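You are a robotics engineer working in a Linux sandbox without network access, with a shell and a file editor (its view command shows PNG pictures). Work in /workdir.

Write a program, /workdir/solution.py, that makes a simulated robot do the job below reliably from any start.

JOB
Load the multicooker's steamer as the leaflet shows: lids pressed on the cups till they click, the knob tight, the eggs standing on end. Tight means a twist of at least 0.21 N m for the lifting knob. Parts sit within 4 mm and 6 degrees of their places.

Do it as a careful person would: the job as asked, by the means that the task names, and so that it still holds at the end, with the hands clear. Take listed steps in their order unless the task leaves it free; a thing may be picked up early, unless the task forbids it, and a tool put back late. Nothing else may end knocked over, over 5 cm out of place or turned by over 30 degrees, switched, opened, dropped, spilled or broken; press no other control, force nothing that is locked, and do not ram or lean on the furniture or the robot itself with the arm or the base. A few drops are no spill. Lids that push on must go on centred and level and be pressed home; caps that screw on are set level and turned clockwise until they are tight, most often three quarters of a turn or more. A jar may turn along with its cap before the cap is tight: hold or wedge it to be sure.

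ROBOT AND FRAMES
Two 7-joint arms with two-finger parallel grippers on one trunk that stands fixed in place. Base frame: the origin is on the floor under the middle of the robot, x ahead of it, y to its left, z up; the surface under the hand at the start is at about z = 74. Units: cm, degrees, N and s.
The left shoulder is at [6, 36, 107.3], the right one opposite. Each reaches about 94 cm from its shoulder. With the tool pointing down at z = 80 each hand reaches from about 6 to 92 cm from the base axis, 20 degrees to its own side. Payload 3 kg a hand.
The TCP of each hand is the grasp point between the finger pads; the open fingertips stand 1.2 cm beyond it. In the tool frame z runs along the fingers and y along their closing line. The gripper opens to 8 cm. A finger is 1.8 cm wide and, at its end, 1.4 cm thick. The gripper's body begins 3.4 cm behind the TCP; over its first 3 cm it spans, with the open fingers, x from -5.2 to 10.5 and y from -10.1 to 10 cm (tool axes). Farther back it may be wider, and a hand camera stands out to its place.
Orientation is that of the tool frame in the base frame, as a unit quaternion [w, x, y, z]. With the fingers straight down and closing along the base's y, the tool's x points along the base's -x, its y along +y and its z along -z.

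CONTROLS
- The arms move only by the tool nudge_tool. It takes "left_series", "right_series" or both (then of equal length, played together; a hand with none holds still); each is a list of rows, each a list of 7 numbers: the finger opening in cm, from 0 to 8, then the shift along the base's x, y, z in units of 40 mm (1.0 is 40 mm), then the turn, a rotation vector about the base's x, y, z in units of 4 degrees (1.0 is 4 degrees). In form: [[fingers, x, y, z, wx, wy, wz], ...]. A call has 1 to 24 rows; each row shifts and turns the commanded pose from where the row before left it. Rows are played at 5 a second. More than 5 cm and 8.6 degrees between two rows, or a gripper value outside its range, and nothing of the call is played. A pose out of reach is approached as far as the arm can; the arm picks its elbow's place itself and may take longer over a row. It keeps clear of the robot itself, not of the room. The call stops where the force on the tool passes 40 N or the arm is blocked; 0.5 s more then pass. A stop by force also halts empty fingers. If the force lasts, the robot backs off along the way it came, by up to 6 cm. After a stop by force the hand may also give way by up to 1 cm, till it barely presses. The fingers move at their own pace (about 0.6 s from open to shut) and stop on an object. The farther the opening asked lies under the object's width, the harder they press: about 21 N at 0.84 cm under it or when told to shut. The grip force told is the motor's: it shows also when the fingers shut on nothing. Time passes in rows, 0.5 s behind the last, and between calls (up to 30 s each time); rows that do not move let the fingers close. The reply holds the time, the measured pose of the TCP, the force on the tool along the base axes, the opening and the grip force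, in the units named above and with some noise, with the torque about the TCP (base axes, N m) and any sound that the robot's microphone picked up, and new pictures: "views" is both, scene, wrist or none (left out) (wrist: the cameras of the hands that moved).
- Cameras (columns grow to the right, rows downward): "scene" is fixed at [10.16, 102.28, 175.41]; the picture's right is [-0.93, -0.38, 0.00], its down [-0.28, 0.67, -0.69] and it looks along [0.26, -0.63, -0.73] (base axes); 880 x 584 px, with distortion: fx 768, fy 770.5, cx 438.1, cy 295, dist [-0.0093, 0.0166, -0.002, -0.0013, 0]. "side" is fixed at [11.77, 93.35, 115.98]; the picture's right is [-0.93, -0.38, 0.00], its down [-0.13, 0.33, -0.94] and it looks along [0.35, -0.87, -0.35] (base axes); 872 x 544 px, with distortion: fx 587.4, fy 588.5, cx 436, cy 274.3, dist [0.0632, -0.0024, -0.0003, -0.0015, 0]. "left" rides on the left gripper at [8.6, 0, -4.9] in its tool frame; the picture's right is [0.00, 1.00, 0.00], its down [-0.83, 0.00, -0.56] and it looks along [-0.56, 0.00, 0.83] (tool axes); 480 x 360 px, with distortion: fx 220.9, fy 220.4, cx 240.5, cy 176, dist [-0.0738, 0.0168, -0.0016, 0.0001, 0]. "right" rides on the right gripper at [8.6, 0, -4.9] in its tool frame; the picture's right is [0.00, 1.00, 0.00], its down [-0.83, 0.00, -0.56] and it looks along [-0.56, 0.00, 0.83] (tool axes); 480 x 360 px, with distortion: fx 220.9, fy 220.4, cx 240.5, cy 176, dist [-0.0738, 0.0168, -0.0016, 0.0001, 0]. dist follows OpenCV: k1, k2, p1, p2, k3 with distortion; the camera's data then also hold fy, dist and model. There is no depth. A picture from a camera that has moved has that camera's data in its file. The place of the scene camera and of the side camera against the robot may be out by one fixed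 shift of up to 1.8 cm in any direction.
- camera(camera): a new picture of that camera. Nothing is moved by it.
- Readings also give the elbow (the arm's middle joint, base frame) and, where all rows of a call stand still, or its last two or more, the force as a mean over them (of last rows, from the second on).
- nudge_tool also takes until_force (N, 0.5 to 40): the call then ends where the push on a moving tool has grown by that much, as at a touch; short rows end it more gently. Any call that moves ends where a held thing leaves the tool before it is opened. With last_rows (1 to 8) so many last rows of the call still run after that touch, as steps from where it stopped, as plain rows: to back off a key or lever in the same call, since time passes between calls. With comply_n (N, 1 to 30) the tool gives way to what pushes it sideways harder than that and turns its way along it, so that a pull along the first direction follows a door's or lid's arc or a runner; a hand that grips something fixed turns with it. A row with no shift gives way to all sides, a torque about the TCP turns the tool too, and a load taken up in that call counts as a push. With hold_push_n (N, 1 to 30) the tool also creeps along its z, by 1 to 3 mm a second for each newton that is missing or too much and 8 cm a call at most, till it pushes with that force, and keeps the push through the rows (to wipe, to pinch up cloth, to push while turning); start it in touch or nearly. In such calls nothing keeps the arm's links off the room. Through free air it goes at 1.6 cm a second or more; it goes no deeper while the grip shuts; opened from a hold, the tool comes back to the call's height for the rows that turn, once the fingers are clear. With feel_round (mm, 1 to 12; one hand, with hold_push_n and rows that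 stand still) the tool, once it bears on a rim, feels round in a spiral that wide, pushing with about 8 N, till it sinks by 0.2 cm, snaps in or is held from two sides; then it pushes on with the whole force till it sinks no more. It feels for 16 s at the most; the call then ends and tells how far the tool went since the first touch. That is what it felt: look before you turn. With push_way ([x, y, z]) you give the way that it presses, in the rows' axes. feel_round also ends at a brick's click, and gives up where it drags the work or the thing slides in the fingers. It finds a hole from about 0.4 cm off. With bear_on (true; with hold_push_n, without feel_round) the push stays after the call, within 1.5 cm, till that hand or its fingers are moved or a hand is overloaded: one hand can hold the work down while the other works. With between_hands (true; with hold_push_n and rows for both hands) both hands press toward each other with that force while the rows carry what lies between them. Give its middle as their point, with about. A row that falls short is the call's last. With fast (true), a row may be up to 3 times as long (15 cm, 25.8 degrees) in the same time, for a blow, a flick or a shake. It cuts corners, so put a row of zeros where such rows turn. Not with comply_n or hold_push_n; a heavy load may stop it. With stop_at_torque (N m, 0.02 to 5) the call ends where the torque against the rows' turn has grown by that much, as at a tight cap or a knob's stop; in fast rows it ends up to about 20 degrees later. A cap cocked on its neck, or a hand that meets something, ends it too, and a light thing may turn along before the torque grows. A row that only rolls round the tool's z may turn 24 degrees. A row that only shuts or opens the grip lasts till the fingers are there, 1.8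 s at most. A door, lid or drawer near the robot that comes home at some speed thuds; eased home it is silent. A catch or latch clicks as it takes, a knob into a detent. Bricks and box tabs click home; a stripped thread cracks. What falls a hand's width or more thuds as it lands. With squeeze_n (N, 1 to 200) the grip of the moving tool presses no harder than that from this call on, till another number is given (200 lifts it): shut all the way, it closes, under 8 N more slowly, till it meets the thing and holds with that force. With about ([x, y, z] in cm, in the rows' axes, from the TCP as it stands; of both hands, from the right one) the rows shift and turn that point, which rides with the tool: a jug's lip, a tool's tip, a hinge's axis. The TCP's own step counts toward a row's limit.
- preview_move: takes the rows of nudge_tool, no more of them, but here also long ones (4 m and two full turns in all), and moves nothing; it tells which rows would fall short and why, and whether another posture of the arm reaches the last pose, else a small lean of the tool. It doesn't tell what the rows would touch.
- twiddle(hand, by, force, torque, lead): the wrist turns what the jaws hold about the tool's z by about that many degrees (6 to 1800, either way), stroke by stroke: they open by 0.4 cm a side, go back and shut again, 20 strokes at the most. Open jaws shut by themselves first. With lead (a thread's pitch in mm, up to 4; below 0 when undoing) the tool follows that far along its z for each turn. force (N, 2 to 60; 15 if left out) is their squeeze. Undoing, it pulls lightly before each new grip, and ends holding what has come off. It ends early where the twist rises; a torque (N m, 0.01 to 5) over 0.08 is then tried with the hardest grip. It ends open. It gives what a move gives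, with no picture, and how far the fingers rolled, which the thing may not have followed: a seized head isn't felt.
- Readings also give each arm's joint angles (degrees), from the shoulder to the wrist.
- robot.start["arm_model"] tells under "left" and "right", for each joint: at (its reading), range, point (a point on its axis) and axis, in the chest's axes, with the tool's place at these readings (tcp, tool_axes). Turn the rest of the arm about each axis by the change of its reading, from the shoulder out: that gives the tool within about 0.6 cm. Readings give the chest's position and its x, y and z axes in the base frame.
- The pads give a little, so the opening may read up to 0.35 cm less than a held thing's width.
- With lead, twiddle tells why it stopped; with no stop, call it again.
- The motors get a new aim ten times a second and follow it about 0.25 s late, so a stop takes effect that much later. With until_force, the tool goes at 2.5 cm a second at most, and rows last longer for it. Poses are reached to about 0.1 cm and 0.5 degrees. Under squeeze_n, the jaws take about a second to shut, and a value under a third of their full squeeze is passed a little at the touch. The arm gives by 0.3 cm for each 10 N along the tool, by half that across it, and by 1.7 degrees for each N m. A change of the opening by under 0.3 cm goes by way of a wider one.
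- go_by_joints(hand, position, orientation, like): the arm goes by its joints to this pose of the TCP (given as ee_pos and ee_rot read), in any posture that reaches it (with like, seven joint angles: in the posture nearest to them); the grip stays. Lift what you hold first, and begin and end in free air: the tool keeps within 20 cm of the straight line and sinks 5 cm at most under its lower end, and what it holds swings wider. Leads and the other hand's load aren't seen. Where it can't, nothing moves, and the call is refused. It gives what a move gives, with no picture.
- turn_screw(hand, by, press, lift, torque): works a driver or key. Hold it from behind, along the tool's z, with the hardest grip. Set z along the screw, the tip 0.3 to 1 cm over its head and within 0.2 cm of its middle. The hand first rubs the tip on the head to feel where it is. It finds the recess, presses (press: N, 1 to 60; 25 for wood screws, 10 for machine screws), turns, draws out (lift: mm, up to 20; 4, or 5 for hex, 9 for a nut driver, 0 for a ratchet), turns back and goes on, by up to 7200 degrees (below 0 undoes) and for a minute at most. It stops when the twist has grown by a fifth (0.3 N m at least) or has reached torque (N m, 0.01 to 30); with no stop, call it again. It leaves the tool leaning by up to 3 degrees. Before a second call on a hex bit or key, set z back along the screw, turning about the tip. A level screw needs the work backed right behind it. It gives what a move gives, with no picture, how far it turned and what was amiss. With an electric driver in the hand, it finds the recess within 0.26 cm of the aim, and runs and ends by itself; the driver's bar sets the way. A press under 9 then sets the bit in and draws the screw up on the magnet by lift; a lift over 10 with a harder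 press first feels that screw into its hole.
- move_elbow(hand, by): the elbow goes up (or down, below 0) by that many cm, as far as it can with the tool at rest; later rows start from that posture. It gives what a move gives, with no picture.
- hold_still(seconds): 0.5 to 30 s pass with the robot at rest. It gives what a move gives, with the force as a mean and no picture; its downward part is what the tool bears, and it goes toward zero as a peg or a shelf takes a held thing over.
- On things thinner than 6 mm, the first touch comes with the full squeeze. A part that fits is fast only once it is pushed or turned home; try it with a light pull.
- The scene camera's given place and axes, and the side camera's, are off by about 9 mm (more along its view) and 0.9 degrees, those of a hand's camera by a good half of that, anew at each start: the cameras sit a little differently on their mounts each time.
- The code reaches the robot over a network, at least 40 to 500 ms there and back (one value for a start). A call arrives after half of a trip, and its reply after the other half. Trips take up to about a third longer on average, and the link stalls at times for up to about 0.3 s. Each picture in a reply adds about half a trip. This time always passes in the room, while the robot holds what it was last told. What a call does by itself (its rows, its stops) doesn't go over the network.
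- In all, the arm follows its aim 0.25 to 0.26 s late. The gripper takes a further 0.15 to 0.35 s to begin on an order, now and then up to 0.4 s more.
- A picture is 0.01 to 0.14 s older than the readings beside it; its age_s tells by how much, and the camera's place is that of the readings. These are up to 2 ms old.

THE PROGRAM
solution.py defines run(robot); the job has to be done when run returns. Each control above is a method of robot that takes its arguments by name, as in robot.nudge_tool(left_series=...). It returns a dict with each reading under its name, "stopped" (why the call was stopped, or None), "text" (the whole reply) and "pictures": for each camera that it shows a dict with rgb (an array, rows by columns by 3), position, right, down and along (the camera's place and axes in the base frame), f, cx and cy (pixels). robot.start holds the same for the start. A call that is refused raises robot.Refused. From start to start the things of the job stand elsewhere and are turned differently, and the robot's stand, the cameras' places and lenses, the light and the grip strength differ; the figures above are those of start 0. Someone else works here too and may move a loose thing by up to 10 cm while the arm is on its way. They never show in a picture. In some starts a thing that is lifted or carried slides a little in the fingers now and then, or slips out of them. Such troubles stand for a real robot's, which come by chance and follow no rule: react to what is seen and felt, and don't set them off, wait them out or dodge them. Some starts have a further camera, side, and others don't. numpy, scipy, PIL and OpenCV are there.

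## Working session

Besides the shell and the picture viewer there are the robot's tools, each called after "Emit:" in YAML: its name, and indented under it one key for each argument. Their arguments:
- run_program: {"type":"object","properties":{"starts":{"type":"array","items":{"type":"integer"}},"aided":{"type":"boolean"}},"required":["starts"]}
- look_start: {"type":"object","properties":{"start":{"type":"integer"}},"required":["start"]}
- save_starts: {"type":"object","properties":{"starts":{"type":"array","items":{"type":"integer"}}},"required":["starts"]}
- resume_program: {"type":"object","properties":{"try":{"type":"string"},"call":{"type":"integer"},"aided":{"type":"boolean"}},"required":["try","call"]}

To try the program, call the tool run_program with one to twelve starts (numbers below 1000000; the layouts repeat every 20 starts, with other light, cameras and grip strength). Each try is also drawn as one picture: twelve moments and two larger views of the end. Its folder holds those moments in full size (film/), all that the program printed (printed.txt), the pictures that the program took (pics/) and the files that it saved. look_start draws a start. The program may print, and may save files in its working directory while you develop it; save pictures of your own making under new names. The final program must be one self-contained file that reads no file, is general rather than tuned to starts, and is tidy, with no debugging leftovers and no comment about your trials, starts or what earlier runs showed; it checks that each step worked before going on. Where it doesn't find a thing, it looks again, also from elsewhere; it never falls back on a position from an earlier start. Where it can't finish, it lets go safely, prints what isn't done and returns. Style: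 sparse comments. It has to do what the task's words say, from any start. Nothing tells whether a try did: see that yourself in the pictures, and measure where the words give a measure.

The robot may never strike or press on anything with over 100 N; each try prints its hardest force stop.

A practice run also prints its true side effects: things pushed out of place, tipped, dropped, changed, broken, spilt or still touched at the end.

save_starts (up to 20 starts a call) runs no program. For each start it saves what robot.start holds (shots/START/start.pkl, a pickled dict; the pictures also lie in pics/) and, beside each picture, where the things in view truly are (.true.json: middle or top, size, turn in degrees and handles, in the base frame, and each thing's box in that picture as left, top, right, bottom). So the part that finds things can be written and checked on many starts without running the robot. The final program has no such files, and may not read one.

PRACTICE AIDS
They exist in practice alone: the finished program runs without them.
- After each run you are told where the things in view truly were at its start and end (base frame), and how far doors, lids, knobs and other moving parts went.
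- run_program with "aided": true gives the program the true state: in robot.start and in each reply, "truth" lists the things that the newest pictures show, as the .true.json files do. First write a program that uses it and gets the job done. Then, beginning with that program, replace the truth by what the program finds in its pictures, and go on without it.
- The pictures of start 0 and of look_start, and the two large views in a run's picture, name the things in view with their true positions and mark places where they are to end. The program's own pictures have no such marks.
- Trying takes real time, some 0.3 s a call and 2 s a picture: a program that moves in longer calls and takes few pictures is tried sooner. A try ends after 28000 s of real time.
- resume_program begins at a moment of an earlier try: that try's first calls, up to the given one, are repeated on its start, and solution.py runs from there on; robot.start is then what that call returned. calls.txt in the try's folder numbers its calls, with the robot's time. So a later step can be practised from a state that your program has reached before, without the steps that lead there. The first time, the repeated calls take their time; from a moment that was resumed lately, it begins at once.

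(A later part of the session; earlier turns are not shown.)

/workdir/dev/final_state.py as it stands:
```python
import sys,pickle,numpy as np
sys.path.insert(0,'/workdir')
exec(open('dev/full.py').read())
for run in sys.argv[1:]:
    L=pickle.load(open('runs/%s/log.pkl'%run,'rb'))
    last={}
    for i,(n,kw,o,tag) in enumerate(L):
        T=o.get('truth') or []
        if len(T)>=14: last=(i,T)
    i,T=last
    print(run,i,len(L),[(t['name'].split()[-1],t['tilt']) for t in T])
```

Emit:
run_program:
  starts: [172,173,174,175,176,177,178,179]
  aided: true

```text
start 172: the program ran to its end; ended at 1285 s after 459 calls; force stops 0; side effects: none; picture: runs/037_start172/film.png
truly, at the start (base frame, cm): steamer base middle [76.6, 14.5, 79.7], turned -160.0 degrees; pudding cup middle [60.1, 55.6, 76.1], turned -14.0 degrees; pudding cup middle [61.7, 43.3, 76.1], turned -169.0 degrees; pudding cup middle [58.9, 24.5, 76.1], turned -3.0 degrees; pudding cup middle [66.3, 34.3, 76.1], turned -81.0 degrees; spacer sleeve middle [57.9, 13.0, 77.4], turned -171.0 degrees; egg rack middle [82.6, 41.8, 75.0], turned 168.0 degrees; brown egg middle [73.8, -2.6, 77.5], turned -94.0 degrees; brown egg middle [73.3, -9.4, 77.5], turned -94.0 degrees; brown egg middle [72.8, -16.2, 77.5], turned -94.0 degrees; brown egg middle [80.6, -3.1, 77.5], turned -94.0 degrees; brown egg middle [80.1, -9.9, 77.5], turned -94.0 degrees; brown egg middle [65.4, -30.2, 76.8], turned 116.0 degrees; cup lid middle [53.8, -1.4, 75.1], turned 179.0 degrees; cup lid middle [53.0, -11.4, 75.1], turned -110.0 degrees; cup lid middle [62.7, -2.0, 75.1], turned 172.0 degrees
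truly, at the end (base frame, cm): steamer base middle [76.6, 14.6, 79.7], turned -160.0 degrees; pudding cup middle [71.5, 17.0, 76.5], turned -14.0 degrees; pudding cup middle [74.2, 9.5, 76.5], turned 80.0 degrees; pudding cup middle [81.7, 12.2, 76.5], turned 17.0 degrees; pudding cup middle [78.9, 19.6, 76.5], turned -151.0 degrees; spacer sleeve middle [76.6, 14.6, 79.0], turned -171.0 degrees; egg rack middle [76.6, 14.6, 83.4], turned 140.0 degrees; brown egg middle [82.4, 16.7, 84.2], turned -34.0 degrees; brown egg middle [77.7, 20.7, 84.2], turned -124.0 degrees; brown egg middle [81.3, 10.6, 84.2], turned -144.0 degrees; brown egg middle [75.5, 8.5, 84.2], turned -105.0 degrees; brown egg middle [71.9, 18.6, 84.2], turned -134.0 degrees; brown egg middle [70.8, 12.5, 84.2], turned 116.0 degrees; cup lid middle [78.9, 19.6, 79.2], turned -91.0 degrees; cup lid middle [71.5, 17.0, 79.2], turned -111.0 degrees; cup lid middle [81.7, 12.2, 79.2], turned -158.0 degrees
The steamer is loaded.

start 173: the program ran to its end; ended at 1494 s after 491 calls; force stops 0; side effects: none; picture: runs/037_start173/film.png
truly, at the start (base frame, cm): steamer base middle [33.5, -7.4, 79.7], turned -93.0 degrees; pudding cup middle [31.8, 11.9, 76.1], turned -87.0 degrees; pudding cup middle [42.8, 38.9, 76.1], turned -9.0 degrees; pudding cup middle [24.6, 23.5, 76.1], turned -7.0 degrees; pudding cup middle [34.9, 20.6, 76.1], turned -128.0 degrees; spacer sleeve middle [24.8, 6.4, 77.4], turned 110.0 degrees; egg rack middle [57.7, 18.8, 75.0], turned -172.0 degrees; brown egg middle [50.5, -12.9, 77.5], turned -69.0 degrees; brown egg middle [52.9, -19.2, 77.5], turned -69.0 degrees; brown egg middle [55.2, -25.6, 77.5], turned -69.0 degrees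; brown egg middle [56.8, -10.5, 77.5], turned -69.0 degrees; brown egg middle [59.2, -16.8, 77.5], turned -69.0 degrees; brown egg middle [61.6, -23.2, 77.5], turned -69.0 degrees; cup lid middle [27.3, -22.1, 75.1], turned -77.0 degrees; cup lid middle [27.0, -33.0, 75.1], turned -90.0 degrees; cup lid middle [39.1, -22.6, 75.1], turned -146.0 degrees
truly, at the end (base frame, cm): steamer base middle [32.9, -7.6, 79.7], turned -97.0 degrees; pudding cup middle [37.3, -4.2, 76.5], turned -93.0 degrees; pudding cup middle [28.5, -11.0, 76.5], turned -136.0 degrees; pudding cup middle [29.5, -3.2, 76.5], turned 41.0 degrees; pudding cup middle [36.3, -11.9, 76.5], turned -155.0 degrees; spacer sleeve middle [32.9, -7.6, 79.0], turned 103.0 degrees; egg rack middle [33.0, -7.6, 83.4], turned 143.0 degrees; brown egg middle [33.7, -1.4, 84.2], turned -77.0 degrees; brown egg middle [37.9, -11.3, 84.2], turned -106.0 degrees; brown egg middle [28.0, -3.9, 84.2], turned 74.0 degrees; brown egg middle [38.7, -5.2, 84.2], turned -77.0 degrees; brown egg middle [32.2, -13.7, 84.2], turned -149.0 degrees; brown egg middle [27.2, -10.0, 84.2], turned -67.0 degrees; cup lid middle [36.3, -11.9, 79.2], turned -74.0 degrees; cup lid middle [28.5, -11.0, 79.2], turned -129.0 degrees; cup lid middle [37.3, -4.2, 79.2], turned -132.0 degrees
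Trying again: the lid slipped out of the fingers.
The steamer is loaded.

start 174: the program ran to its end; ended at 1311 s after 433 calls; force stops 0; side effects: none; picture: runs/037_start174/film.png
truly, at the start (base frame, cm): steamer base middle [53.5, 6.4, 79.7], turned 90.0 degrees; pudding cup middle [32.4, 19.7, 76.1], turned 4.0 degrees; pudding cup middle [35.2, 6.7, 76.1], turned 43.0 degrees; pudding cup middle [44.8, 39.9, 76.1], turned -72.0 degrees; pudding cup middle [48.2, 22.8, 76.1], turned -98.0 degrees; spacer sleeve middle [35.6, 31.2, 77.4], turned -15.0 degrees; egg rack middle [62.8, 30.9, 75.0], turned -83.0 degrees; brown egg middle [54.2, -22.9, 77.5], turned -68.0 degrees; brown egg middle [56.8, -29.2, 77.5], turned -68.0 degrees; brown egg middle [59.4, -35.5, 77.5], turned -68.0 degrees; brown egg middle [60.5, -20.4, 77.5], turned -68.0 degrees; brown egg middle [63.1, -26.7, 77.5], turned -68.0 degrees; brown egg middle [65.7, -33.0, 77.5], turned -68.0 degrees; cup lid middle [41.0, -14.8, 75.1], turned 130.0 degrees; cup lid middle [31.6, -17.8, 75.1], turned -99.0 degrees; cup lid middle [31.1, -4.5, 75.1], turned 168.0 degrees
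truly, at the end (base frame, cm): steamer base middle [53.5, 6.4, 79.7], turned 90.0 degrees; pudding cup middle [49.5, 2.4, 76.5], turned 14.0 degrees; pudding cup middle [57.3, 2.4, 76.5], turned 43.0 degrees; pudding cup middle [49.6, 10.3, 76.5], turned -82.0 degrees; pudding cup middle [57.5, 10.3, 76.5], turned -49.0 degrees; spacer sleeve middle [53.5, 6.4, 79.0], turned -46.0 degrees; egg rack middle [53.5, 6.4, 83.4], turned -91.0 degrees; brown egg middle [53.5, 12.6, 84.2], turned 82.0 degrees; brown egg middle [48.1, 9.5, 84.2], turned -39.0 degrees; brown egg middle [53.4, 0.2, 84.2], turned -18.0 degrees; brown egg middle [58.9, 9.4, 84.2], turned -68.0 degrees; brown egg middle [58.8, 3.2, 84.2], turned 172.0 degrees; brown egg middle [48.1, 3.3, 84.2], turned -48.0 degrees; cup lid middle [57.5, 10.3, 79.2], turned 160.0 degrees; cup lid middle [49.6, 10.3, 79.2], turned -39.0 degrees; cup lid middle [57.3, 2.4, 79.2], turned -143.0 degrees
The steamer is loaded.

start 175: the program ran to its end; ended at 1158 s after 419 calls; force stops 0; side effects: none; picture: runs/037_start175/film.png
truly, at the start (base frame, cm): steamer base middle [71.0, 11.4, 79.7], turned -69.0 degrees; pudding cup middle [44.6, 48.9, 76.1], turned -176.0 degrees; pudding cup middle [53.2, 47.5, 76.1], turned -90.0 degrees; pudding cup middle [49.3, 14.1, 76.1], turned -135.0 degrees; pudding cup middle [45.4, 34.1, 76.1], turned -96.0 degrees; spacer sleeve middle [51.5, 55.9, 77.4], turned -137.0 degrees; egg rack middle [70.0, 40.8, 75.0], turned 19.0 degrees; brown egg middle [61.8, -7.5, 77.5], turned -93.0 degrees; brown egg middle [61.4, -14.2, 77.5], turned -93.0 degrees; brown egg middle [61.1, -21.0, 77.5], turned -93.0 degrees; brown egg middle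 [68.6, -7.8, 77.5], turned -93.0 degrees; brown egg middle [68.2, -14.6, 77.5], turned -93.0 degrees; brown egg middle [67.9, -21.4, 77.5], turned -93.0 degrees; cup lid middle [42.9, -1.8, 75.1], turned 46.0 degrees; cup lid middle [42.9, -13.5, 75.1], turned -105.0 degrees; cup lid middle [51.9, 2.1, 75.1], turned -106.0 degrees
truly, at the end (base frame, cm): steamer base middle [71.0, 11.4, 79.7], turned -69.0 degrees; pudding cup middle [65.9, 13.7, 76.5], turned -175.0 degrees; pudding cup middle [68.7, 6.2, 76.5], turned -155.0 degrees; pudding cup middle [76.1, 9.1, 76.5], turned -104.0 degrees; pudding cup middle [73.2, 16.5, 76.5], turned -166.0 degrees; spacer sleeve middle [71.0, 11.4, 79.0], turned -176.0 degrees; egg rack middle [71.0, 11.4, 83.4], turned -9.0 degrees; brown egg middle [74.9, 16.2, 84.2], turned -21.0 degrees; brown egg middle [77.1, 10.4, 84.2], turned -82.0 degrees; brown egg middle [67.1, 6.5, 84.2], turned -72.0 degrees; brown egg middle [68.7, 17.1, 84.2], turned -72.0 degrees; brown egg middle [64.9, 12.3, 84.2], turned -142.0 degrees; brown egg middle [73.2, 5.6, 84.2], turned -32.0 degrees; cup lid middle [73.2, 16.5, 79.2], turned 143.0 degrees; cup lid middle [65.9, 13.7, 79.2], turned -104.0 degrees; cup lid middle [76.1, 9.1, 79.2], turned -55.0 degrees
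The steamer is loaded.

start 176: the program ran to its end; ended at 1470 s after 461 calls; force stops 0; side effects: none; picture: runs/037_start176/film.png
truly, at the start (base frame, cm): steamer base middle [60.0, 6.9, 79.7], turned -99.0 degrees; pudding cup middle [40.4, 0.7, 76.1], turned 111.0 degrees; pudding cup middle [32.8, 29.7, 76.1], turned -58.0 degrees; pudding cup middle [42.8, 22.4, 76.1], turned 110.0 degrees; pudding cup middle [35.2, 52.1, 76.1], turned -70.0 degrees; spacer sleeve middle [39.3, 12.9, 77.4], turned 25.0 degrees; egg rack middle [55.8, 44.7, 75.0], turned -170.0 degrees; brown egg middle [51.5, -13.4, 77.5], turned -93.0 degrees; brown egg middle [51.2, -20.1, 77.5], turned -93.0 degrees; brown egg middle [50.9, -26.9, 77.5], turned -93.0 degrees; brown egg middle [58.3, -13.7, 77.5], turned -93.0 degrees; brown egg middle [58.0, -20.5, 77.5], turned -93.0 degrees; brown egg middle [48.3, -39.9, 76.8], turned -84.0 degrees; cup lid middle [31.2, -2.4, 75.1], turned 5.0 degrees; cup lid middle [33.6, -21.2, 75.1], turned -63.0 degrees; cup lid middle [40.0, -10.6, 75.1], turned -95.0 degrees
truly, at the end (base frame, cm): steamer base middle [60.0, 6.9, 79.7], turned -99.0 degrees; pudding cup middle [63.3, 2.4, 76.5], turned 102.0 degrees; pudding cup middle [55.4, 3.6, 76.5], turned -137.0 degrees; pudding cup middle [64.6, 10.1, 76.5], turned -179.0 degrees; pudding cup middle [56.8, 11.4, 76.5], turned -108.0 degrees; spacer sleeve middle [60.0, 6.9, 79.0], turned 46.0 degrees; egg rack middle [60.1, 6.9, 83.4], turned 141.0 degrees; brown egg middle [61.0, 13.0, 84.2], turned -61.0 degrees; brown egg middle [51.2, -20.1, 77.5], turned -93.0 degrees; brown egg middle [50.9, -26.9, 77.5], turned -93.0 degrees; brown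 egg middle [65.8, 9.1, 84.2], turned -82.0 degrees; brown egg middle [64.8, 2.9, 84.2], turned 179.0 degrees; brown egg middle [48.3, -39.9, 76.8], turned -84.0 degrees; cup lid middle [63.3, 2.4, 79.2], turned 36.0 degrees; cup lid middle [55.4, 3.6, 79.2], turned -112.0 degrees; cup lid middle [64.6, 10.1, 79.2], turned -83.0 degrees
Trying again: the egg does not sit right.
Trying again: no way was found to move the egg.
Trying again: no way was found to move the egg.
Trying again: no way was found to move the egg.
Trying again: no way was found to move the egg.
Trying again: no way was found to move the egg.
Trying again: no way was found to move the egg.
Trying again: no way was found to move the egg.
Trying again: no way was found to move the egg.
Trying again: no way was found to move the egg.
Giving up: the egg could not be put in its place.
Not done: 4 egg(s) not in place.

start 177: the program ran to its end; ended at 1282 s after 434 calls; force stops 0; side effects: st egg3 broken; picture: runs/037_start177/film.png
truly, at the start (base frame, cm): steamer base middle [54.3, 10.0, 79.7], turned -90.0 degrees; pudding cup middle [38.8, 20.3, 76.1], turned -115.0 degrees; pudding cup middle [42.6, 43.9, 76.1], turned 28.0 degrees; pudding cup middle [46.8, 24.8, 76.1], turned -97.0 degrees; pudding cup middle [42.0, 35.4, 76.1], turned -82.0 degrees; spacer sleeve middle [59.0, 44.5, 77.4], turned -132.0 degrees; egg rack middle [61.6, 30.7, 75.0], turned -5.0 degrees; brown egg middle [57.6, -6.2, 77.5], turned -85.0 degrees; brown egg middle [58.2, -13.0, 77.5], turned -85.0 degrees; brown egg middle [58.8, -19.8, 77.5], turned -85.0 degrees; brown egg middle [64.4, -5.6, 77.5], turned -85.0 degrees; brown egg middle [65.0, -12.4, 77.5], turned -85.0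 degrees; brown egg middle [76.5, -23.9, 76.8], turned -138.0 degrees; cup lid middle [37.2, -8.0, 75.1], turned -79.0 degrees; cup lid middle [38.3, -20.6, 75.1], turned -99.0 degrees; cup lid middle [40.1, 8.0, 75.1], turned -97.0 degrees
truly, at the end (base frame, cm): steamer base middle [54.2, 10.0, 79.7], turned -90.0 degrees; pudding cup middle [58.2, 6.1, 76.5], turned -149.0 degrees; pudding cup middle [50.2, 6.0, 76.5], turned -102.0 degrees; pudding cup middle [58.1, 14.0, 76.5], turned -57.0 degrees; pudding cup middle [50.2, 13.9, 76.5], turned -42.0 degrees; spacer sleeve middle [54.2, 10.0, 79.0], turned -173.0 degrees; egg rack middle [54.2, 10.0, 83.4], turned -30.0 degrees; brown egg middle [59.6, 6.9, 84.2], turned -94.0 degrees; brown egg middle [59.6, 13.1, 84.2], turned -75.0 degrees; brown egg middle [48.8, 13.1, 84.2], turned -115.0 degrees; brown egg middle [-843.4, 1006.8, -5998.5], turned -87.0 degrees; brown egg middle [54.2, 16.2, 84.2], turned -52.0 degrees; brown egg middle [54.2, 3.8, 84.2], turned -98.0 degrees; cup lid middle [50.2, 13.9, 79.2], turned -29.0 degrees; cup lid middle [50.2, 6.0, 79.2], turned -59.0 degrees; cup lid middle [58.1, 14.0, 79.2], turned -58.0 degrees
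Trying again: the rack is not between the fingers.
Trying again: the egg slipped out of the fingers.
Giving up: the egg could not be put in its place.
Not done: 1 egg(s) not in place, egg broken.

start 178: the program ran to its end; ended at 1157 s after 429 calls; force stops 0; side effects: none; picture: runs/037_start178/film.png
truly, at the start (base frame, cm): steamer base middle [63.4, 4.9, 79.7], turned -170.0 degrees; pudding cup middle [43.6, 18.0, 76.1], turned -123.0 degrees; pudding cup middle [38.7, 37.8, 76.1], turned -12.0 degrees; pudding cup middle [45.5, -6.9, 76.1], turned -90.0 degrees; pudding cup middle [45.6, 29.4, 76.1], turned 165.0 degrees; spacer sleeve middle [50.2, 46.3, 77.4], turned -118.0 degrees; egg rack middle [65.7, 34.1, 75.0], turned -62.0 degrees; brown egg middle [63.2, -20.1, 77.5], turned -96.0 degrees; brown egg middle [62.5, -26.9, 77.5], turned -96.0 degrees; brown egg middle [61.8, -33.6, 77.5], turned -96.0 degrees; brown egg middle [70.0, -20.8, 77.5], turned -96.0 degrees; brown egg middle [69.3, -27.6, 77.5], turned -96.0 degrees; brown egg middle [68.6, -34.4, 77.5], turned -96.0 degrees; cup lid middle [37.5, -12.6, 75.1], turned -34.0 degrees; cup lid middle [39.2, -21.7, 75.1], turned -87.0 degrees; cup lid middle [50.4, -16.0, 75.1], turned -45.0 degrees
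truly, at the end (base frame, cm): steamer base middle [63.4, 4.9, 79.7], turned -171.0 degrees; pudding cup middle [66.6, 9.4, 76.5], turned -173.0 degrees; pudding cup middle [58.8, 8.1, 76.5], turned -74.0 degrees; pudding cup middle [67.9, 1.6, 76.5], turned -81.0 degrees; pudding cup middle [60.1, 0.3, 76.5], turned 74.0 degrees; spacer sleeve middle [63.3, 4.9, 79.0], turned -159.0 degrees; egg rack middle [63.3, 4.9, 83.4], turned -110.0 degrees; brown egg middle [65.5, 10.7, 84.2], turned -77.0 degrees; brown egg middle [67.3, 0.1, 84.2], turned 53.0 degrees; brown egg middle [61.2, -0.9, 84.2], turned -67.0 degrees; brown egg middle [69.5, 5.9, 84.2], turned -97.0 degrees; brown egg middle [59.4, 9.7, 84.2], turned 4.0 degrees; brown egg middle [57.2, 3.9, 84.2], turned -97.0 degrees; cup lid middle [66.6, 9.4, 79.2], turned -45.0 degrees; cup lid middle [58.8, 8.1, 79.2], turned 2.0 degrees; cup lid middle [67.9, 1.6, 79.2], turned -87.0 degrees
The steamer is loaded.

start 179: the program ran to its end; ended at 1254 s after 442 calls; force stops 0; side effects: none; picture: runs/037_start179/film.png
truly, at the start (base frame, cm): steamer base middle [59.1, -4.8, 79.7], turned 150.0 degrees; pudding cup middle [45.5, 19.7, 76.1], turned 63.0 degrees; pudding cup middle [40.0, 0.0, 76.1], turned 34.0 degrees; pudding cup middle [38.6, 11.4, 76.1], turned -92.0 degrees; pudding cup middle [42.8, 33.8, 76.1], turned -73.0 degrees; spacer sleeve middle [38.7, 21.8, 77.4], turned 30.0 degrees; egg rack middle [65.2, 34.5, 75.0], turned 151.0 degrees; brown egg middle [59.6, -27.5, 77.5], turned -76.0 degrees; brown egg middle [61.2, -34.1, 77.5], turned -76.0 degrees; brown egg middle [62.9, -40.7, 77.5], turned -76.0 degrees; brown egg middle [66.1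, -25.8, 77.5], turned -76.0 degrees; brown egg middle [67.8, -32.4, 77.5], turned -76.0 degrees; brown egg middle [69.5, -39.0, 77.5], turned -76.0 degrees; cup lid middle [38.1, -17.1, 75.1], turned -118.0 degrees; cup lid middle [38.4, -32.6, 75.1], turned 21.0 degrees; cup lid middle [48.7, -22.3, 75.1], turned -88.0 degrees
truly, at the end (base frame, cm): steamer base middle [59.1, -4.9, 79.7], turned 150.0 degrees; pudding cup middle [57.7, 0.5, 76.5], turned 53.0 degrees; pudding cup middle [64.4, -3.4, 76.5], turned 13.0 degrees; pudding cup middle [60.5, -10.3, 76.5], turned -133.0 degrees; pudding cup middle [53.7, -6.3, 76.5], turned 126.0 degrees; spacer sleeve middle [59.1, -4.9, 79.0], turned 19.0 degrees; egg rack middle [59.1, -4.9, 83.4], turned 89.0 degrees; brown egg middle [59.2, 1.3, 84.2], turned 83.0 degrees; brown egg middle [53.8, -1.7, 84.2], turned -36.0 degrees; brown egg middle [59.0, -11.1, 84.2], turned -26.0 degrees; brown egg middle [64.5, -1.8, 84.2], turned -76.0 degrees; brown egg middle [64.4, -8.0, 84.2], turned 164.0 degrees; brown egg middle [53.7, -7.9, 84.2], turned -56.0 degrees; cup lid middle [60.5, -10.3, 79.2], turned -88.0 degrees; cup lid middle [53.7, -6.3, 79.2], turned 50.0 degrees; cup lid middle [64.4, -3.4, 79.2], turned -68.0 degrees
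The steamer is loaded.
```

```bash
cd /workdir; cat dev/full.py dev/tr.sh dev/c.py dev/trace.py; python3 dev/final_state.py $(cd runs; ls -d 037*) | sed "s/[()']//g"
```

```text
import sys,time,re; sys.path.insert(0,'dev')
from lg import *
exec(open('final.py').read())
np.set_printoptions(precision=2, suppress=True, linewidth=170)
_src=open('dev/vt.py').read()
exec(_src[_src.index('KIND='):])
class Fake:
    Refused=KeyError
    def __init__(s,start): s.start=start
    def preview_move(s,**k): return {'text':'ok'}
def setup(run):
    L=load(run); job=Job(Fake(L[0][2]))
    t=open(run+'/trace.txt').read()
    m=re.search(r'calibrate(?:\(\))? -> None.*\[([^\[\]]*)\] \[([^\[\]]*)\]',t)
    if m:
        for h,g in zip(job.hands,m.groups()): h.mount=np.array(g.split(),float)
    area = grid(np.arange(30, 70), np.arange(-35, 45), [74])
    V=[View(o,h.side,h.mount,h.wood) for n,kw,o,tg in L[1:8] if len(o['pictures'])==2 for h in job.hands]
    for hand in job.hands:
        hand.wood = np.median(np.vstack([sample(v.colour, v.project(area))[sample(v.clear, v.project(area)) > .99] for v in V if v.side == hand.side]), 0)
    def view(k):
        o=L[k][2]; h=[h for h in job.hands if h.side in o['pictures']][0]
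        return View(o,h.side,h.mount,h.wood)
    return L,job,view
def calls(L,a,b):
    for k in range(a,min(b,len(L))):
        n,kw,o,tag=L[k]
        side='left' if 'left_series' in kw or kw.get('hand')=='left' else 'right'
        if n=='preview_move': print(k,n,o['text'][:150]); continue
        rows=np.array(kw.get(side+'_series',[[0]*7]))
        w,x,y,z=o[side+'_ee_rot']; R=Rotation.from_quat([x,y,z,w]).as_matrix()
        print(k,'%.0fs'%o['clock'],n[:5],side[0],len(rows),'g%.1f'%rows[-1,0],rows[:,1:4].sum(0)*4,{a:b for a,b in kw.items() if 'series' not in a and a!='hand'},'->',np.array(o[side+'_ee_pos']),'y%.1f'%wrap(yaw_of(R)),'gap',o[side+'_finger_gap'],'F',np.array(o.get(side+'_mean force',o[side+'_force'])),(o['stopped'] or '')[:60],o.get('heard') or '')
import pickle
_t=open('dev/trace.py').read(); exec(_t[_t.index('def _v(p)'):_t.index('_depth = [0]')]); exec(_t[_t.index('def _unplain'):_t.index("_wrap(Job, 'install'")])
def state(run,k):
    L,job,view=setup(run); S=pickle.load(open(run+'/states.pkl','rb')); _restore(job,S[max(a for a in S if a<=k)]); job.park=lambda h:None
    return L,job,view
#!/bin/sh
# compact trace: dev/tr.sh run [from-call|word] [to-call] [exclude-regex]
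f=/workdir/runs/$1/trace.txt; [ -f $f ] || f=$(ls /workdir/runs/$1*/trace.txt | head -1)
a=${2:-0}; case $a in [a-z]*) a=$(grep -m1 "install $a" $f | awk '{print $1}');; esac
sed -E 's/ -> / /; s/^ +//; s/([[ s-])0\./\1./g; s/ snap M.*//' $f | awk -v a=$a -v b=${3:-99999} '$1>=a && $1<=b' | grep -vE "${4:-follow_base True}" | cut -c1-150
exec(open('dev/full.py').read())
L=load(glob.glob('runs/'+sys.argv[1]+'*')[0])
for r in sys.argv[2:]:
    a,b=map(int,r.split('-')); calls(L,a,b+1); print()


import time as _time, copy as _copy
np.set_printoptions(precision=2, suppress=True, linewidth=170)
_out = open('trace.txt', 'w')
def _say(*a):
    print(*a, file=_out, flush=True)
def _v(p): return '[' + ' '.join('%.2f' % a for a in p) + ']'
def _s(x):
    if isinstance(x, Plan): return 'Plan(%.1f %s %s grasp%s release%s)' % (x.cost, x.hand.side, x.thing.kind, _s(x.grasp), _s(x.release))
    if isinstance(x, Thing):
        if x.kind == 'tool': return '<%.0f %.0f %.0f y%.0f p%.0f>' % (*x.p, wrap(yaw_of(x.R)), np.degrees(np.arcsin(np.clip(x.R[2, 0], -1, 1))))
        return '%s%s%s%s%s' % (x.kind, _v(x.p), ' t%.1f' % x.tilt if x.tilt > .05 else '', ' y%.1f' % wrap(yaw_of(x.R)) if x.kind in SYMMETRY else '', ' s%.2f' % x.score if x.score else '')
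    if isinstance(x, Hand): return x.side
    if isinstance(x, View): return 'v'
    if isinstance(x, (list, tuple)): return '[' + ', '.join(_s(a) for a in x) + ']'
    if isinstance(x, float): return '%.2f' % x
    return str(x) if not callable(x) else 'f'
_depth = [0]
_R = [None]
_states = {}
_n = lambda: len(_R[0].log) - 1
def _wrap(cls, name, post=None, pre=None):
    f = getattr(cls, name)
    def g(self, *a, **k):
        t0 = _time.process_time(); _TAG[0] = name; d = _depth[0]
        if pre: _say(' ' * d + '%d %s %s' % (_n(), name, pre(self, a)))
        _depth[0] += 1
        try:
            r = f(self, *a, **k)
        except Exception as e:
            if not getattr(e, 'told', 0): _say(' ' * d + '%d %s RAISED %r' % (_n(), name, e)); e.told = 1
            raise
        finally:
            _depth[0] = d
        t = _time.process_time() - t0
        if post: _say(' ' * d + '%d %s -> %s%s' % (_n(), name, post(self, a, r), ' cpu%.0f' % t if t > 3 else ''))
        return r
    setattr(cls, name, g)
def _truth(thing):
    N = {'base': 'steamer base', 'cup': 'pudding cup', 'sleeve': 'spacer sleeve', 'rack': 'egg rack', 'egg': 'brown egg', 'lid': 'cup lid', 'knob': 'lifting knob'}
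    for n, kw, o, tag in _R[0].log[::-1][:6]:
        T = [t for t in o.get('truth') or [] if t['name'] == N[thing.kind] and norm(thing.middle - t['centre']) < 2.5]
        if T:
            t = min(T, key=lambda t: norm(thing.middle - t['centre']))
            return ' ERR%s T%s%s' % (_v(thing.middle - t['centre']), t['tilt'], ' y%.1f' % wrap(yaw_of(thing.R) - t['yaw'], 60) if thing.kind in SYMMETRY else '')
    return ''
def _keep(s, a):
    H = [{k: v for k, v in vars(h).items() if k not in ('robot', 'reply')} for h in s.hands]
    _states[_n()] = _pickle.dumps(({k: v for k, v in vars(s).items() if k not in ('robot', 'hands')}, H)) if 0 else _plain(({k: v for k, v in vars(s).items() if k not in ('robot', 'hands')}, H))
    _pickle.dump(_states, open('states.pkl', 'wb'))
    return '%s %.0fs' % (a[0].kind, s.hands[0].reply['clock'] if s.hands[0].reply['clock'] > s.hands[1].reply['clock'] else s.hands[1].reply['clock'])
def _plain(x):
    if isinstance(x, Thing): return {'THING': (x.kind, x.p.copy(), x.R.copy(), _plain(x.load), x.score)}
    if isinstance(x, dict): return {k: _plain(v) for k, v in x.items()}
    if isinstance(x, (list, tuple)): return [_plain(v) for v in x]
    return _copy.copy(x)
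def _unplain(x):
    if isinstance(x, dict) and 'THING' in x:
        k, p, R, load, score = x['THING']; t = Thing(k, p, R, _unplain(load)); t.score = score; return t
    if isinstance(x, dict): return {k: _unplain(v) for k, v in x.items()}
    if isinstance(x, list): return [_unplain(v) for v in x]
    return x
def _restore(job, state):
    J, H = _unplain(state); vars(job).update(J)
    for h, d in zip(job.hands, H): vars(h).update(d)
_wrap(Job, 'install', pre=_keep)
for _m in ('search', 'find_base', 'set_down', 'review', 'finish', 'put_aside', 'inspect'): _wrap(Job, _m, pre=lambda s, a: _s(a)[1:-1])
_wrap(Job, 'calibrate', lambda s, a, r: 'None %s%s %s %s' % (_s(s.base), _truth(s.base), s.hands[0].mount, s.hands[1].mount))
_wrap(Job, 'locate', lambda s, a, r: '%s x%d %s' % (a[0], len(r), _s(r[-1]) + _truth(r[-1]) if r else ''))
_wrap(Job, 'route', lambda s, a, r: _s(r))
_wrap(Job, 'spot', lambda s, a, r: _s(r) + _truth(r))
_wrap(Job, 'pick', lambda s, a, r: '%s gap %.2f' % (r and _s(a[0].hand.held), a[0].hand.gap))
_wrap(Job, 'check_grip', lambda s, a, r: _s(a[0].held) + _truth(a[0].load()))
_wrap(Job, 'follow_base', lambda s, a, r: '%s s%.2f%s' % (r, s.base.score, _truth(s.base)))
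for _m in ('seat', 'press_lid', 'slide_on', 'screw_on'):
    _wrap(Job, _m, lambda s, a, r: '%s off%s %s M%.2f' % (r, _v(a[0].at.p - a[1].p), a[0].sounds[-8:], a[0].reply[a[0].side + '_moment'][2]))
_wrap(Job, 'examine', lambda s, a, r: '%dv %s off%s%s' % (len(a[1]), _s(r), _v(r.middle - a[0].middle), _truth(r)))
_wrap(Hand, 'feel_round', lambda s, a, r: s.reply['stopped'])
_wrap(Hand, 'screw', lambda s, a, r: [(o['stopped'], o.get('fingers rolled')) for n, kw, o, t in _R[0].log[-8:] if n == 'twiddle'])
_wrap(Hand, 'unwind', lambda s, a, r: s.side)
_oldinit = Job.__init__
def _init(self, robot):
    _R[0] = robot; _oldinit(self, robot)
Job.__init__ = _init
037_start172 459 460 [base, 0, cup, 0, cup, 0, cup, 0, cup, 0, sleeve, 0, rack, 0, egg, 0, egg, 0, egg, 1, egg, 0, egg, 0, egg, 0, lid, 0, lid, 0, lid, 0]
037_start173 491 492 [base, 0, cup, 0, cup, 0, cup, 0, cup, 0, sleeve, 0, rack, 0, egg, 0, egg, 0, egg, 0, egg, 0, egg, 0, egg, 0, lid, 0, lid, 0, lid, 0]
037_start174 433 434 [base, 0, cup, 0, cup, 0, cup, 0, cup, 0, sleeve, 0, rack, 0, egg, 0, egg, 0, egg, 0, egg, 0, egg, 0, egg, 0, lid, 0, lid, 0, lid, 0]
037_start175 419 420 [base, 0, cup, 0, cup, 0, cup, 0, cup, 0, sleeve, 0, rack, 0, egg, 0, egg, 0, egg, 1, egg, 0, egg, 0, egg, 0, lid, 0, lid, 0, lid, 0]
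037_start176 461 462 [base, 0, cup, 0, cup, 0, cup, 0, cup, 0, sleeve, 0, rack, 0, egg, 1, egg, 0, egg, 0, egg, 0, egg, 11, egg, 0, lid, 0, lid, 0, lid, 0]
037_start177 434 435 [base, 0, cup, 0, cup, 0, cup, 0, cup, 0, sleeve, 0, rack, 0, egg, 0, egg, 0, egg, 0, egg, 58, egg, 3, egg, 0, lid, 0, lid, 0, lid, 0]
037_start178 429 430 [base, 0, cup, 0, cup, 0, cup, 0, cup, 0, sleeve, 0, rack, 0, egg, 0, egg, 0, egg, 0, egg, 0, egg, 0, egg, 0, lid, 0, lid, 0, lid, 0]
037_start179 442 443 [base, 0, cup, 0, cup, 0, cup, 0, cup, 0, sleeve, 0, rack, 0, egg, 0, egg, 0, egg, 0, egg, 0, egg, 0, egg, 0, lid, 0, lid, 0, lid, 0]
```

```bash
cd /workdir; wc -l runs/037_start176/trace.txt; grep -n "sit right" runs/037_start176/trace.txt; tail -150 runs/037_start176/trace.txt | cut -c1-200 | head -90
```

```text
176 runs/037_start176/trace.txt
 78 examine -> 1v cup[63.25 2.47 74.42] t0.2 s0.57 off[-0.05 0.09 0.02] ERR[-0.05 0.07 0.02] T0
78 install cup 186s
 79 route -> Plan(1.4 left cup grasp<35 52 78 y20 p0> release<57 11 78 y-19 p0>)
  81 spot -> cup[35.16 52.15 74.00] s0.74 ERR[-0.04 0.05 -0.00] T0
 86 pick -> cup[0.03 0.00 3.60] t180.0 gap 5.30
 90 check_grip -> cup[0.00 0.02 3.62] t180.0 ERR[-0.01 0.01 -0.02] T0
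 90 follow_base -> True s0.50 ERR[-0.01 -0.01 -0.00] T0 y0.2
 96 seat -> True off[0.10 -0.00 -0.02]  M0.02
 99 follow_base -> True s0.50 ERR[-0.01 -0.01 -0.00] T0 y0.2
 99 examine -> 1v cup[56.74 11.44 74.42] t0.2 s0.55 off[0.06 0.02 0.03] ERR[-0.06 0.04 0.02] T0
99 install cup 232s
 100 route -> Plan(4.4 left cup grasp<33 30 78 y-20 p15> release<55 4 78 y-99 p15>)
  102 spot -> cup[32.76 29.74 74.00] s0.78 ERR[-0.04 0.04 -0.00] T0
 106 pick -> cup[-0.87 -0.00 3.57] t165.0 gap 5.30
 111 check_grip -> cup[-0.88 0.02 3.56] t165.0 ERR[0.07 0.06 -0.03] T0
 111 follow_base -> True s0.50 ERR[-0.01 -0.01 -0.00] T0 y0.2
 115 seat -> True off[-0.00 0.00 -0.02]  M0.01
 118 follow_base -> True s0.50 ERR[-0.01 -0.01 -0.00] T0 y0.2
 118 examine -> 1v cup[55.43 3.59 74.40] t0.3 s0.51 off[-0.04 0.02 0.01] ERR[0.03 0.00 0.00] T0
118 install lid 277s
  121 unwind -> left
 122 route -> Plan(2.8 right lid grasp<40 -11 76 y40 p0> release<65 10 80 y61 p0>)
  124 spot -> lid[40.07 -10.57 74.00] s0.73 ERR[0.07 0.03 0.05] T0
 130 pick -> lid[-0.09 -0.00 2.20] t179.8 gap 1.61
 135 check_grip -> lid[-0.06 0.02 2.21] t179.8 ERR[0.01 0.12 0.01] T0
 135 follow_base -> True s0.50 ERR[-0.01 -0.01 -0.00] T0 y0.2
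 138 press_lid -> True off[0.02 0.08 -0.10] snap M0.02
 141 follow_base -> True s0.50 ERR[-0.01 -0.01 -0.00] T0 y0.2
 141 examine -> 1v lid[64.51 10.12 78.05] t0.1 s0.76 off[-0.05 -0.01 -0.05] ERR[0.01 0.02 0.00] T0
141 install lid 336s
 144 route -> Plan(2.6 left lid grasp<31 -2 76 y-70 p0> release<63 2 80 y-29 p0>)
  147 spot -> lid[31.23 -2.46 74.00] s0.77 ERR[0.03 -0.06 0.05] T0
 152 pick -> lid[-0.05 0.00 2.17] t180.0 gap 1.63
 157 check_grip -> lid[-0.03 0.01 2.19] t180.0 ERR[0.10 -0.02 -0.03] T0
 157 follow_base -> True s0.50 ERR[-0.01 -0.01 -0.00] T0 y0.2
 160 press_lid -> True off[0.06 -0.07 -0.09] snap M-0.02
 163 follow_base -> True s0.50 ERR[-0.01 -0.01 -0.00] T0 y0.2
 163 examine -> 1v lid[63.27 2.46 78.07] t0.3 s0.76 off[0.01 -0.01 -0.03] ERR[-0.03 0.06 0.02] T0
163 install lid 386s
 166 route -> Plan(3.2 right lid grasp<42 -21 76 y10 p0> release<57 11 80 y101 p0>)
  168 spot -> lid[42.34 -21.10 74.00] s0.78
 173 pick -> lid[0.07 -0.00 2.19] t179.7 gap 1.66
 177 check_grip -> lid[0.09 0.02 2.18] t179.7
 177 follow_base -> True s0.50 ERR[-0.01 -0.01 -0.00] T0 y0.2
 180 press_lid -> True off[0.00 0.02 -0.08] snap M0.00
 183 follow_base -> True s0.50 ERR[-0.01 -0.01 -0.00] T0 y0.2
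 183 examine -> 1v lid[56.74 11.38 78.02] t0.4 s0.76 off[-0.01 -0.07 -0.08]
183 install lid 434s
 186 route -> Plan(4.4 left lid grasp<34 -21 76 y-70 p0> release<55 4 80 y-119 p0>)
  189 spot -> lid[33.60 -21.23 74.00] s0.78 ERR[-0.00 -0.03 0.05] T0
 194 pick -> lid[0.03 0.00 2.20] t180.0 gap 1.65
 198 check_grip -> lid[0.03 0.02 2.17] t180.0 ERR[-0.02 -0.04 0.04] T0
 198 follow_base -> True s0.52 ERR[0.04 -0.03 -0.00] T0 y0.2
 202 press_lid -> True off[-0.08 -0.04 -0.07] snap M-0.02
 205 follow_base -> True s0.52 ERR[0.04 -0.03 -0.00] T0 y0.2
 205 examine -> 1v lid[55.45 3.60 78.03] t0.5 s0.74 off[-0.03 0.03 -0.07] ERR[0.06 0.01 -0.02] T0
205 install sleeve 485s
 206 route -> Plan(2.1 left sleeve grasp<39 13 80 y-40 p0> release<60 7 82 y-19 p0>)
  208 spot -> sleeve[39.26 12.92 74.00] s0.63 ERR[-0.04 0.02 -0.00] T0
 212 pick -> sleeve[-0.11 0.00 6.19] t179.5 gap 2.44
 216 check_grip -> sleeve[-0.15 0.03 6.21] t179.6 ERR[0.08 0.05 -0.02] T1
 216 follow_base -> True s0.71 ERR[0.01 0.01 -0.00] T0 y0.2
 221 slide_on -> True off[0.03 -0.03 -0.01]  M0.01
 224 follow_base -> True s0.71 ERR[0.01 0.01 -0.00] T0 y0.2
 224 examine -> 1v sleeve[60.06 6.89 75.58] t0.2 s0.69 off[0.05 -0.00 -0.02] ERR[0.05 0.00 -0.02] T0
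224 install rack 527s
 225 route -> Plan(1.5 left rack grasp<56 45 76 y-5 p0> release<60 7 84 y-54 p0>)
  227 spot -> rack[55.86 44.72 74.00] y10.3 s0.87 ERR[0.06 0.02 -0.00] T0 y0.3
 231 pick -> rack[-0.03 -0.00 1.73] t179.6 y-14.9 gap 2.69
 235 check_grip -> rack[-0.02 0.02 1.76] t179.7 y-14.9 ERR[0.05 0.02 -0.01] T0 y0.2
 239 slide_on -> True off[0.07 -0.05 -0.02]  M0.00
 242 follow_base -> False s0.71 ERR[0.01 0.01 -0.00] T0 y0.2
 242 examine -> 1v rack[60.06 6.86 82.35] t0.1 y81.3 s0.72 off[0.06 -0.05 -0.05] ERR[0.06 0.06 -0.05] T0 y0.3
242 install knob 569s
 245 route -> Plan(0.1 right knob grasp<42 -34 78 y0 p0> release<60 7 88 y51 p0>)
  247 spot -> knob[41.99 -33.94 74.00] s0.52
 251 pick -> knob[-0.00 0.00 3.84] t179.6 gap 3.07
 256 check_grip -> knob[0.02 0.00 3.75] t179.6
 256 follow_base -> True s0.65 ERR[0.02 -0.04 -0.00] T0 y0.2
  260 feel_round -> stopped in row 3 (right hand): it sank and bears again, or is held from two sides; the commanded pose is now the measured one
  269 screw -> [(None, 960.0), (None, 900.0), ('the twist at the wrist rose to the torque asked for', 249.0)]
 271 screw_on -> True off[0.03 -0.01 0.18]  M-0.12
 274 follow_base -> True s0.65 ERR[0.02 -0.04 -0.00] T0 y0.2
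 274 examine -> 1v knob[59.98 6.84 84.43] t0.5 s0.60 off[-0.03 0.00 0.04]
274 install egg 799s
 275 route -> Plan(3.6 right egg grasp<58 -14 78 y40 p0> release<66 9 85 y51 p0>)
  277 spot -> egg[58.30 -13.65 74.67] s0.73 ERR[0.00 0.05 0.01] T0
 282 pick -> egg[-0.01 0.02 3.32] t179.6 gap 4.32
 286 check_grip -> egg[-0.02 0.03 3.33] t179.6 ERR[0.03 0.02 -0.02] T0
 286 follow_base -> True s0.65 ERR[0.02 -0.04 -0.00] T0 y0.2
```

```bash
cd /workdir; dev/tr.sh 037_start176 315 400; python3 dev/c.py 037_start176 322-352 | cut -c1-230; dev/tr.sh 037_start177 385
```

```text
317 check_grip egg[-.00 .01 3.39] t179.8 ERR[.01 .05 -.06] T0
320 seat True off[.02 .00 .03]  M-.03
323 examine 1v egg[60.98 12.98 81.36] t0.3 s.79 off[.02 .00 .01] ERR[-.03 -.01 -.00] T1
331 examine 3v egg[61.06 12.95 81.36] t1.8 s.78 off[.05 .01 .02] ERR[-.01 .00 .00] T1
331 install egg 920s
332 route Plan(4.5 right egg grasp<58 -20 78 y20 p0> release<65 3 85 y-59 p0>)
335 spot egg[57.95 -20.40 74.67] s.74 ERR[-.05 -.00 .01] T0
340 pick egg[.02 -.01 3.47] t179.7 gap 4.30
344 check_grip egg[.45 -.03 4.03] t179.7 ERR[.12 -.29 -.10] T11
349 seat True off[-.02 -.36 -.07]  M-.02
352 examine 1v egg[64.84 2.95 81.37] t0.8 s.74 off[-.11 -.07 .02] ERR[.02 .02 .01] T11
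360 examine 3v egg[65.29 3.25 81.46] t11.3 s.82 off[-.10 -.04 .06] ERR[.02 .04 .04] T11
368 examine 5v egg[65.29 3.25 81.46] t11.6 s.80 off[-.11 -.05 .05] ERR[.02 .03 .04] T11
368 route None cpu28
375 locate egg x1 egg[66.26 5.76 83.64] t69.2 s.52 ERR[.19 .53 .45] T11
375 spot egg[65.26 3.23 81.45] t11.0 s.82 ERR[.01 .03 .04] T11
375 route None cpu26
383 locate egg x1 egg[64.42 -.27 85.06] t95.0 s.53 ERR[-.13 -.36 .61] T11
383 spot egg[65.19 3.24 81.44] t10.3 s.82 ERR[-.02 .04 .04] T11
383 review 
388 route None cpu26
396 locate egg x1 egg[64.49 -.23 85.00] t94.2 s.48 ERR[-.11 -.31 .60] T11
396 spot egg[65.22 3.21 81.45] t10.5 s.78 ERR[-.01 .03 .04] T11
396 route None cpu26
322 904s nudge r 6 g5.2 [0. 0. 8.] {} -> [61.21 12.86 92.58] y111.6 gap 5.11 F [ 0.1  0.1 -0.1]  
323 905s nudge r 1 g5.2 [0. 0. 0.] {'views': 'wrist'} -> [61.21 12.87 92.56] y111.6 gap 5.11 F [ 0.02 -0.11  0.06]  
324 preview_move every row is in reach
325 906s nudge r 3 g5.2 [0.   0.   0.22] {} -> [61.06 12.92 92.68] y111.6 gap 5.11 F [ 0.1  0.  -0.4]  
326 912s nudge r 20 g8.0 [-2.89 -2.89 -0.19] {} -> [58.15  9.97 92.57] y46.6 gap 8.01 F [-0.5  0.5 -0.2]  
327 912s nudge r 1 g8.0 [0. 0. 0.] {'views': 'wrist'} -> [58.15  9.97 92.57] y46.6 gap 8.01 F [ 0.34 -0.02  0.1 ]  
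328 preview_move every row is in reach
329 918s nudge r 24 g8.0 [ 1.62  4.13 -1.83] {} -> [59.66 14.11 90.63] y-43.1 gap 8.01 F [-0.1  0.1  0.7]  
330 919s nudge r 1 g8.0 [0. 0. 0.] {} -> [59.66 14.07 90.65] y-43.0 gap 8.01 F [0.14 0.06 0.06]  
331 920s nudge r 1 g8.0 [0. 0. 0.] {'views': 'wrist'} -> [59.66 14.07 90.65] y-43.0 gap 8.01 F [-0.01 -0.05 -0.13]  
332 preview_move every row is in reach
333 922s nudge r 3 g8.0 [0.   0.   2.11] {} -> [59.65 14.06 92.73] y-43.1 gap 8.01 F [ 0.2 -0.1 -0.4]  
334 929s nudge r 22 g6.0 [ -1.69 -34.49  -7.66] {} -> [ 57.99 -20.27  85.08] y19.9 gap 6.09 F [ 0.  -0.3 -0.6]  
335 930s nudge r 1 g6.0 [0. 0. 0.] {'views': 'wrist'} -> [ 57.99 -20.26  85.09] y19.9 gap 6.09 F [ 0.07 -0.05  0.2 ]  
336 932s nudge r 3 g6.0 [-0.04 -0.14 -2.54] {'until_force': 8} -> [ 58.1  -20.42  82.6 ] y19.9 gap 6.09 F [ 0.3 -0.3 -0.2]  
337 935s nudge r 12 g6.0 [-0.15  0.02 -4.53] {'until_force': 5} -> [ 57.85 -20.49  77.98] y19.9 gap 6.09 F [ 0.   0.  -0.1]  
338 935s nudge r 1 g6.0 [0. 0. 0.] {'views': 'wrist'} -> [ 57.83 -20.49  77.96] y19.9 gap 6.09 F [ 0.26  0.08 -0.14]  
339 937s nudge r 3 g6.0 [0.13 0.08 0.11] {'until_force': 8} -> [ 57.95 -20.36  78.11] y19.9 gap 6.09 F [ 0.1  0.1 -0.3]  
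340 939s nudge r 2 g0.0 [0. 0. 0.] {'squeeze_n': 10} -> [ 57.98 -20.39  78.14] y20.0 gap 4.3 F [ 0.03 -0.24  0.05]  
341 945s nudge r 24 g0.0 [ 6.58 13.34  1.78] {} -> [64.74 -6.84 79.78] y-29.3 gap 4.38 F [ 0.9  0.1 -0.9]  
342 946s nudge r 3 g0.0 [0.02 0.76 0.  ] {} -> [64.67 -6.16 79.74] y-31.2 gap 4.38 F [ 0.2  0.1 -1.2]  
343 951s nudge r 18 g0.0 [0.2  9.12 9.03] {} -> [64.86  2.83 88.98] y-58.8 gap 4.38 F [ 0.6  1.1 -1. ]  
344 952s nudge r 1 g0.0 [0. 0. 0.] {'views': 'wrist'} -> [64.86  2.83 88.98] y-58.8 gap 4.38 F [-0.06 -0.36 -0.66]  
345 954s nudge r 4 g0.0 [ 0.3  -0.21 -1.66] {'until_force': 8} -> [65.07  2.6  87.28] y-58.8 gap 4.38 F [-0.1  0.3 -0.2]  
346 956s nudge r 17 g0.0 [ 0.09  0.02 -2.51] {'until_force': 2.5} -> [65.24  2.73 86.08] y-58.8 gap 4.38 F [-0.6 -0.4 -0.1] stopped in row 10 (right hand): the force on the tool change 
347 958s nudge r 8 g0.0 [0. 0. 0.] {'hold_push_n': 4, 'comply_n': 1, 'push_way': [0, 0, -1]} -> [65.12  2.49 85.72] y-58.8 gap 4.38 F [-0.35 -2.08  1.99]  
348 961s nudge r 8 g0.0 [0. 0. 0.] {'hold_push_n': 4, 'comply_n': 1, 'push_way': [0, 0, -1]} -> [65.14  2.28 85.32] y-58.8 gap 4.38 F [-0.13 -2.12  1.81]  
349 963s nudge r 8 g0.0 [0. 0. 0.] {'hold_push_n': 4, 'comply_n': 1, 'push_way': [0, 0, -1]} -> [65.14  2.26 85.3 ] y-58.9 gap 4.38 F [ 0.96 -0.7   2.88]  
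350 965s nudge r 2 g5.2 [0. 0. 0.] {'squeeze_n': 10} -> [65.12  2.2  85.19] y-58.8 gap 5.15 F [ 0.33 -0.07  0.83]  
351 967s nudge r 6 g5.2 [0. 0. 8.] {} -> [65.01  2.17 93.24] y-58.8 gap 5.15 F [-0.6  0.2  0.1]  
352 967s nudge r 1 g5.2 [0. 0. 0.] {'views': 'wrist'} -> [65.02  2.17 93.22] y-58.8 gap 5.15 F [0.25 0.   0.12]  

387 seat True off[.03 .06 .01]  M0.00
390 examine 1v egg[48.84 13.08 81.38] t0.4 s.74 off[.03 .06 .02] ERR[.04 -.00 .02] T0
399 examine 3v egg[48.83 12.99 81.41] t2.0 s.78 off[-.00 .05 .04] ERR[.01 -.01 .05] T0
399 install egg 1191s
400 route Plan(2.8 right egg grasp<76 -24 77 y20 p-8> release<54 4 85 y60 p-8>)
409 locate egg x1 egg[76.43 -23.85 74.02] s.72 ERR[-.07 .05 .06] T0
409 spot egg[76.43 -23.85 74.02] s.72 ERR[-.07 .05 .06] T0
414 pick egg[.53 .00 3.33] t172.0 gap 4.32
418 check_grip egg[.51 .02 3.34] t172.0 ERR[.05 .04 .06] T1
422 seat True off[-.01 .01 .02]  M0.05
425 examine 1v egg[54.18 3.81 81.39] t0.5 s.74 off[-.02 .04 .02] ERR[.00 .00 .03] T0
431 examine 3v egg[54.16 3.77 81.40] t0.9 s.79 off[-.03 .03 .03] ERR[-.01 -.00 .04] T0
431 install egg 1271s
431 install RAISED Mishap('the egg could not be put in its place')
431 finish 
434 unwind right
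```

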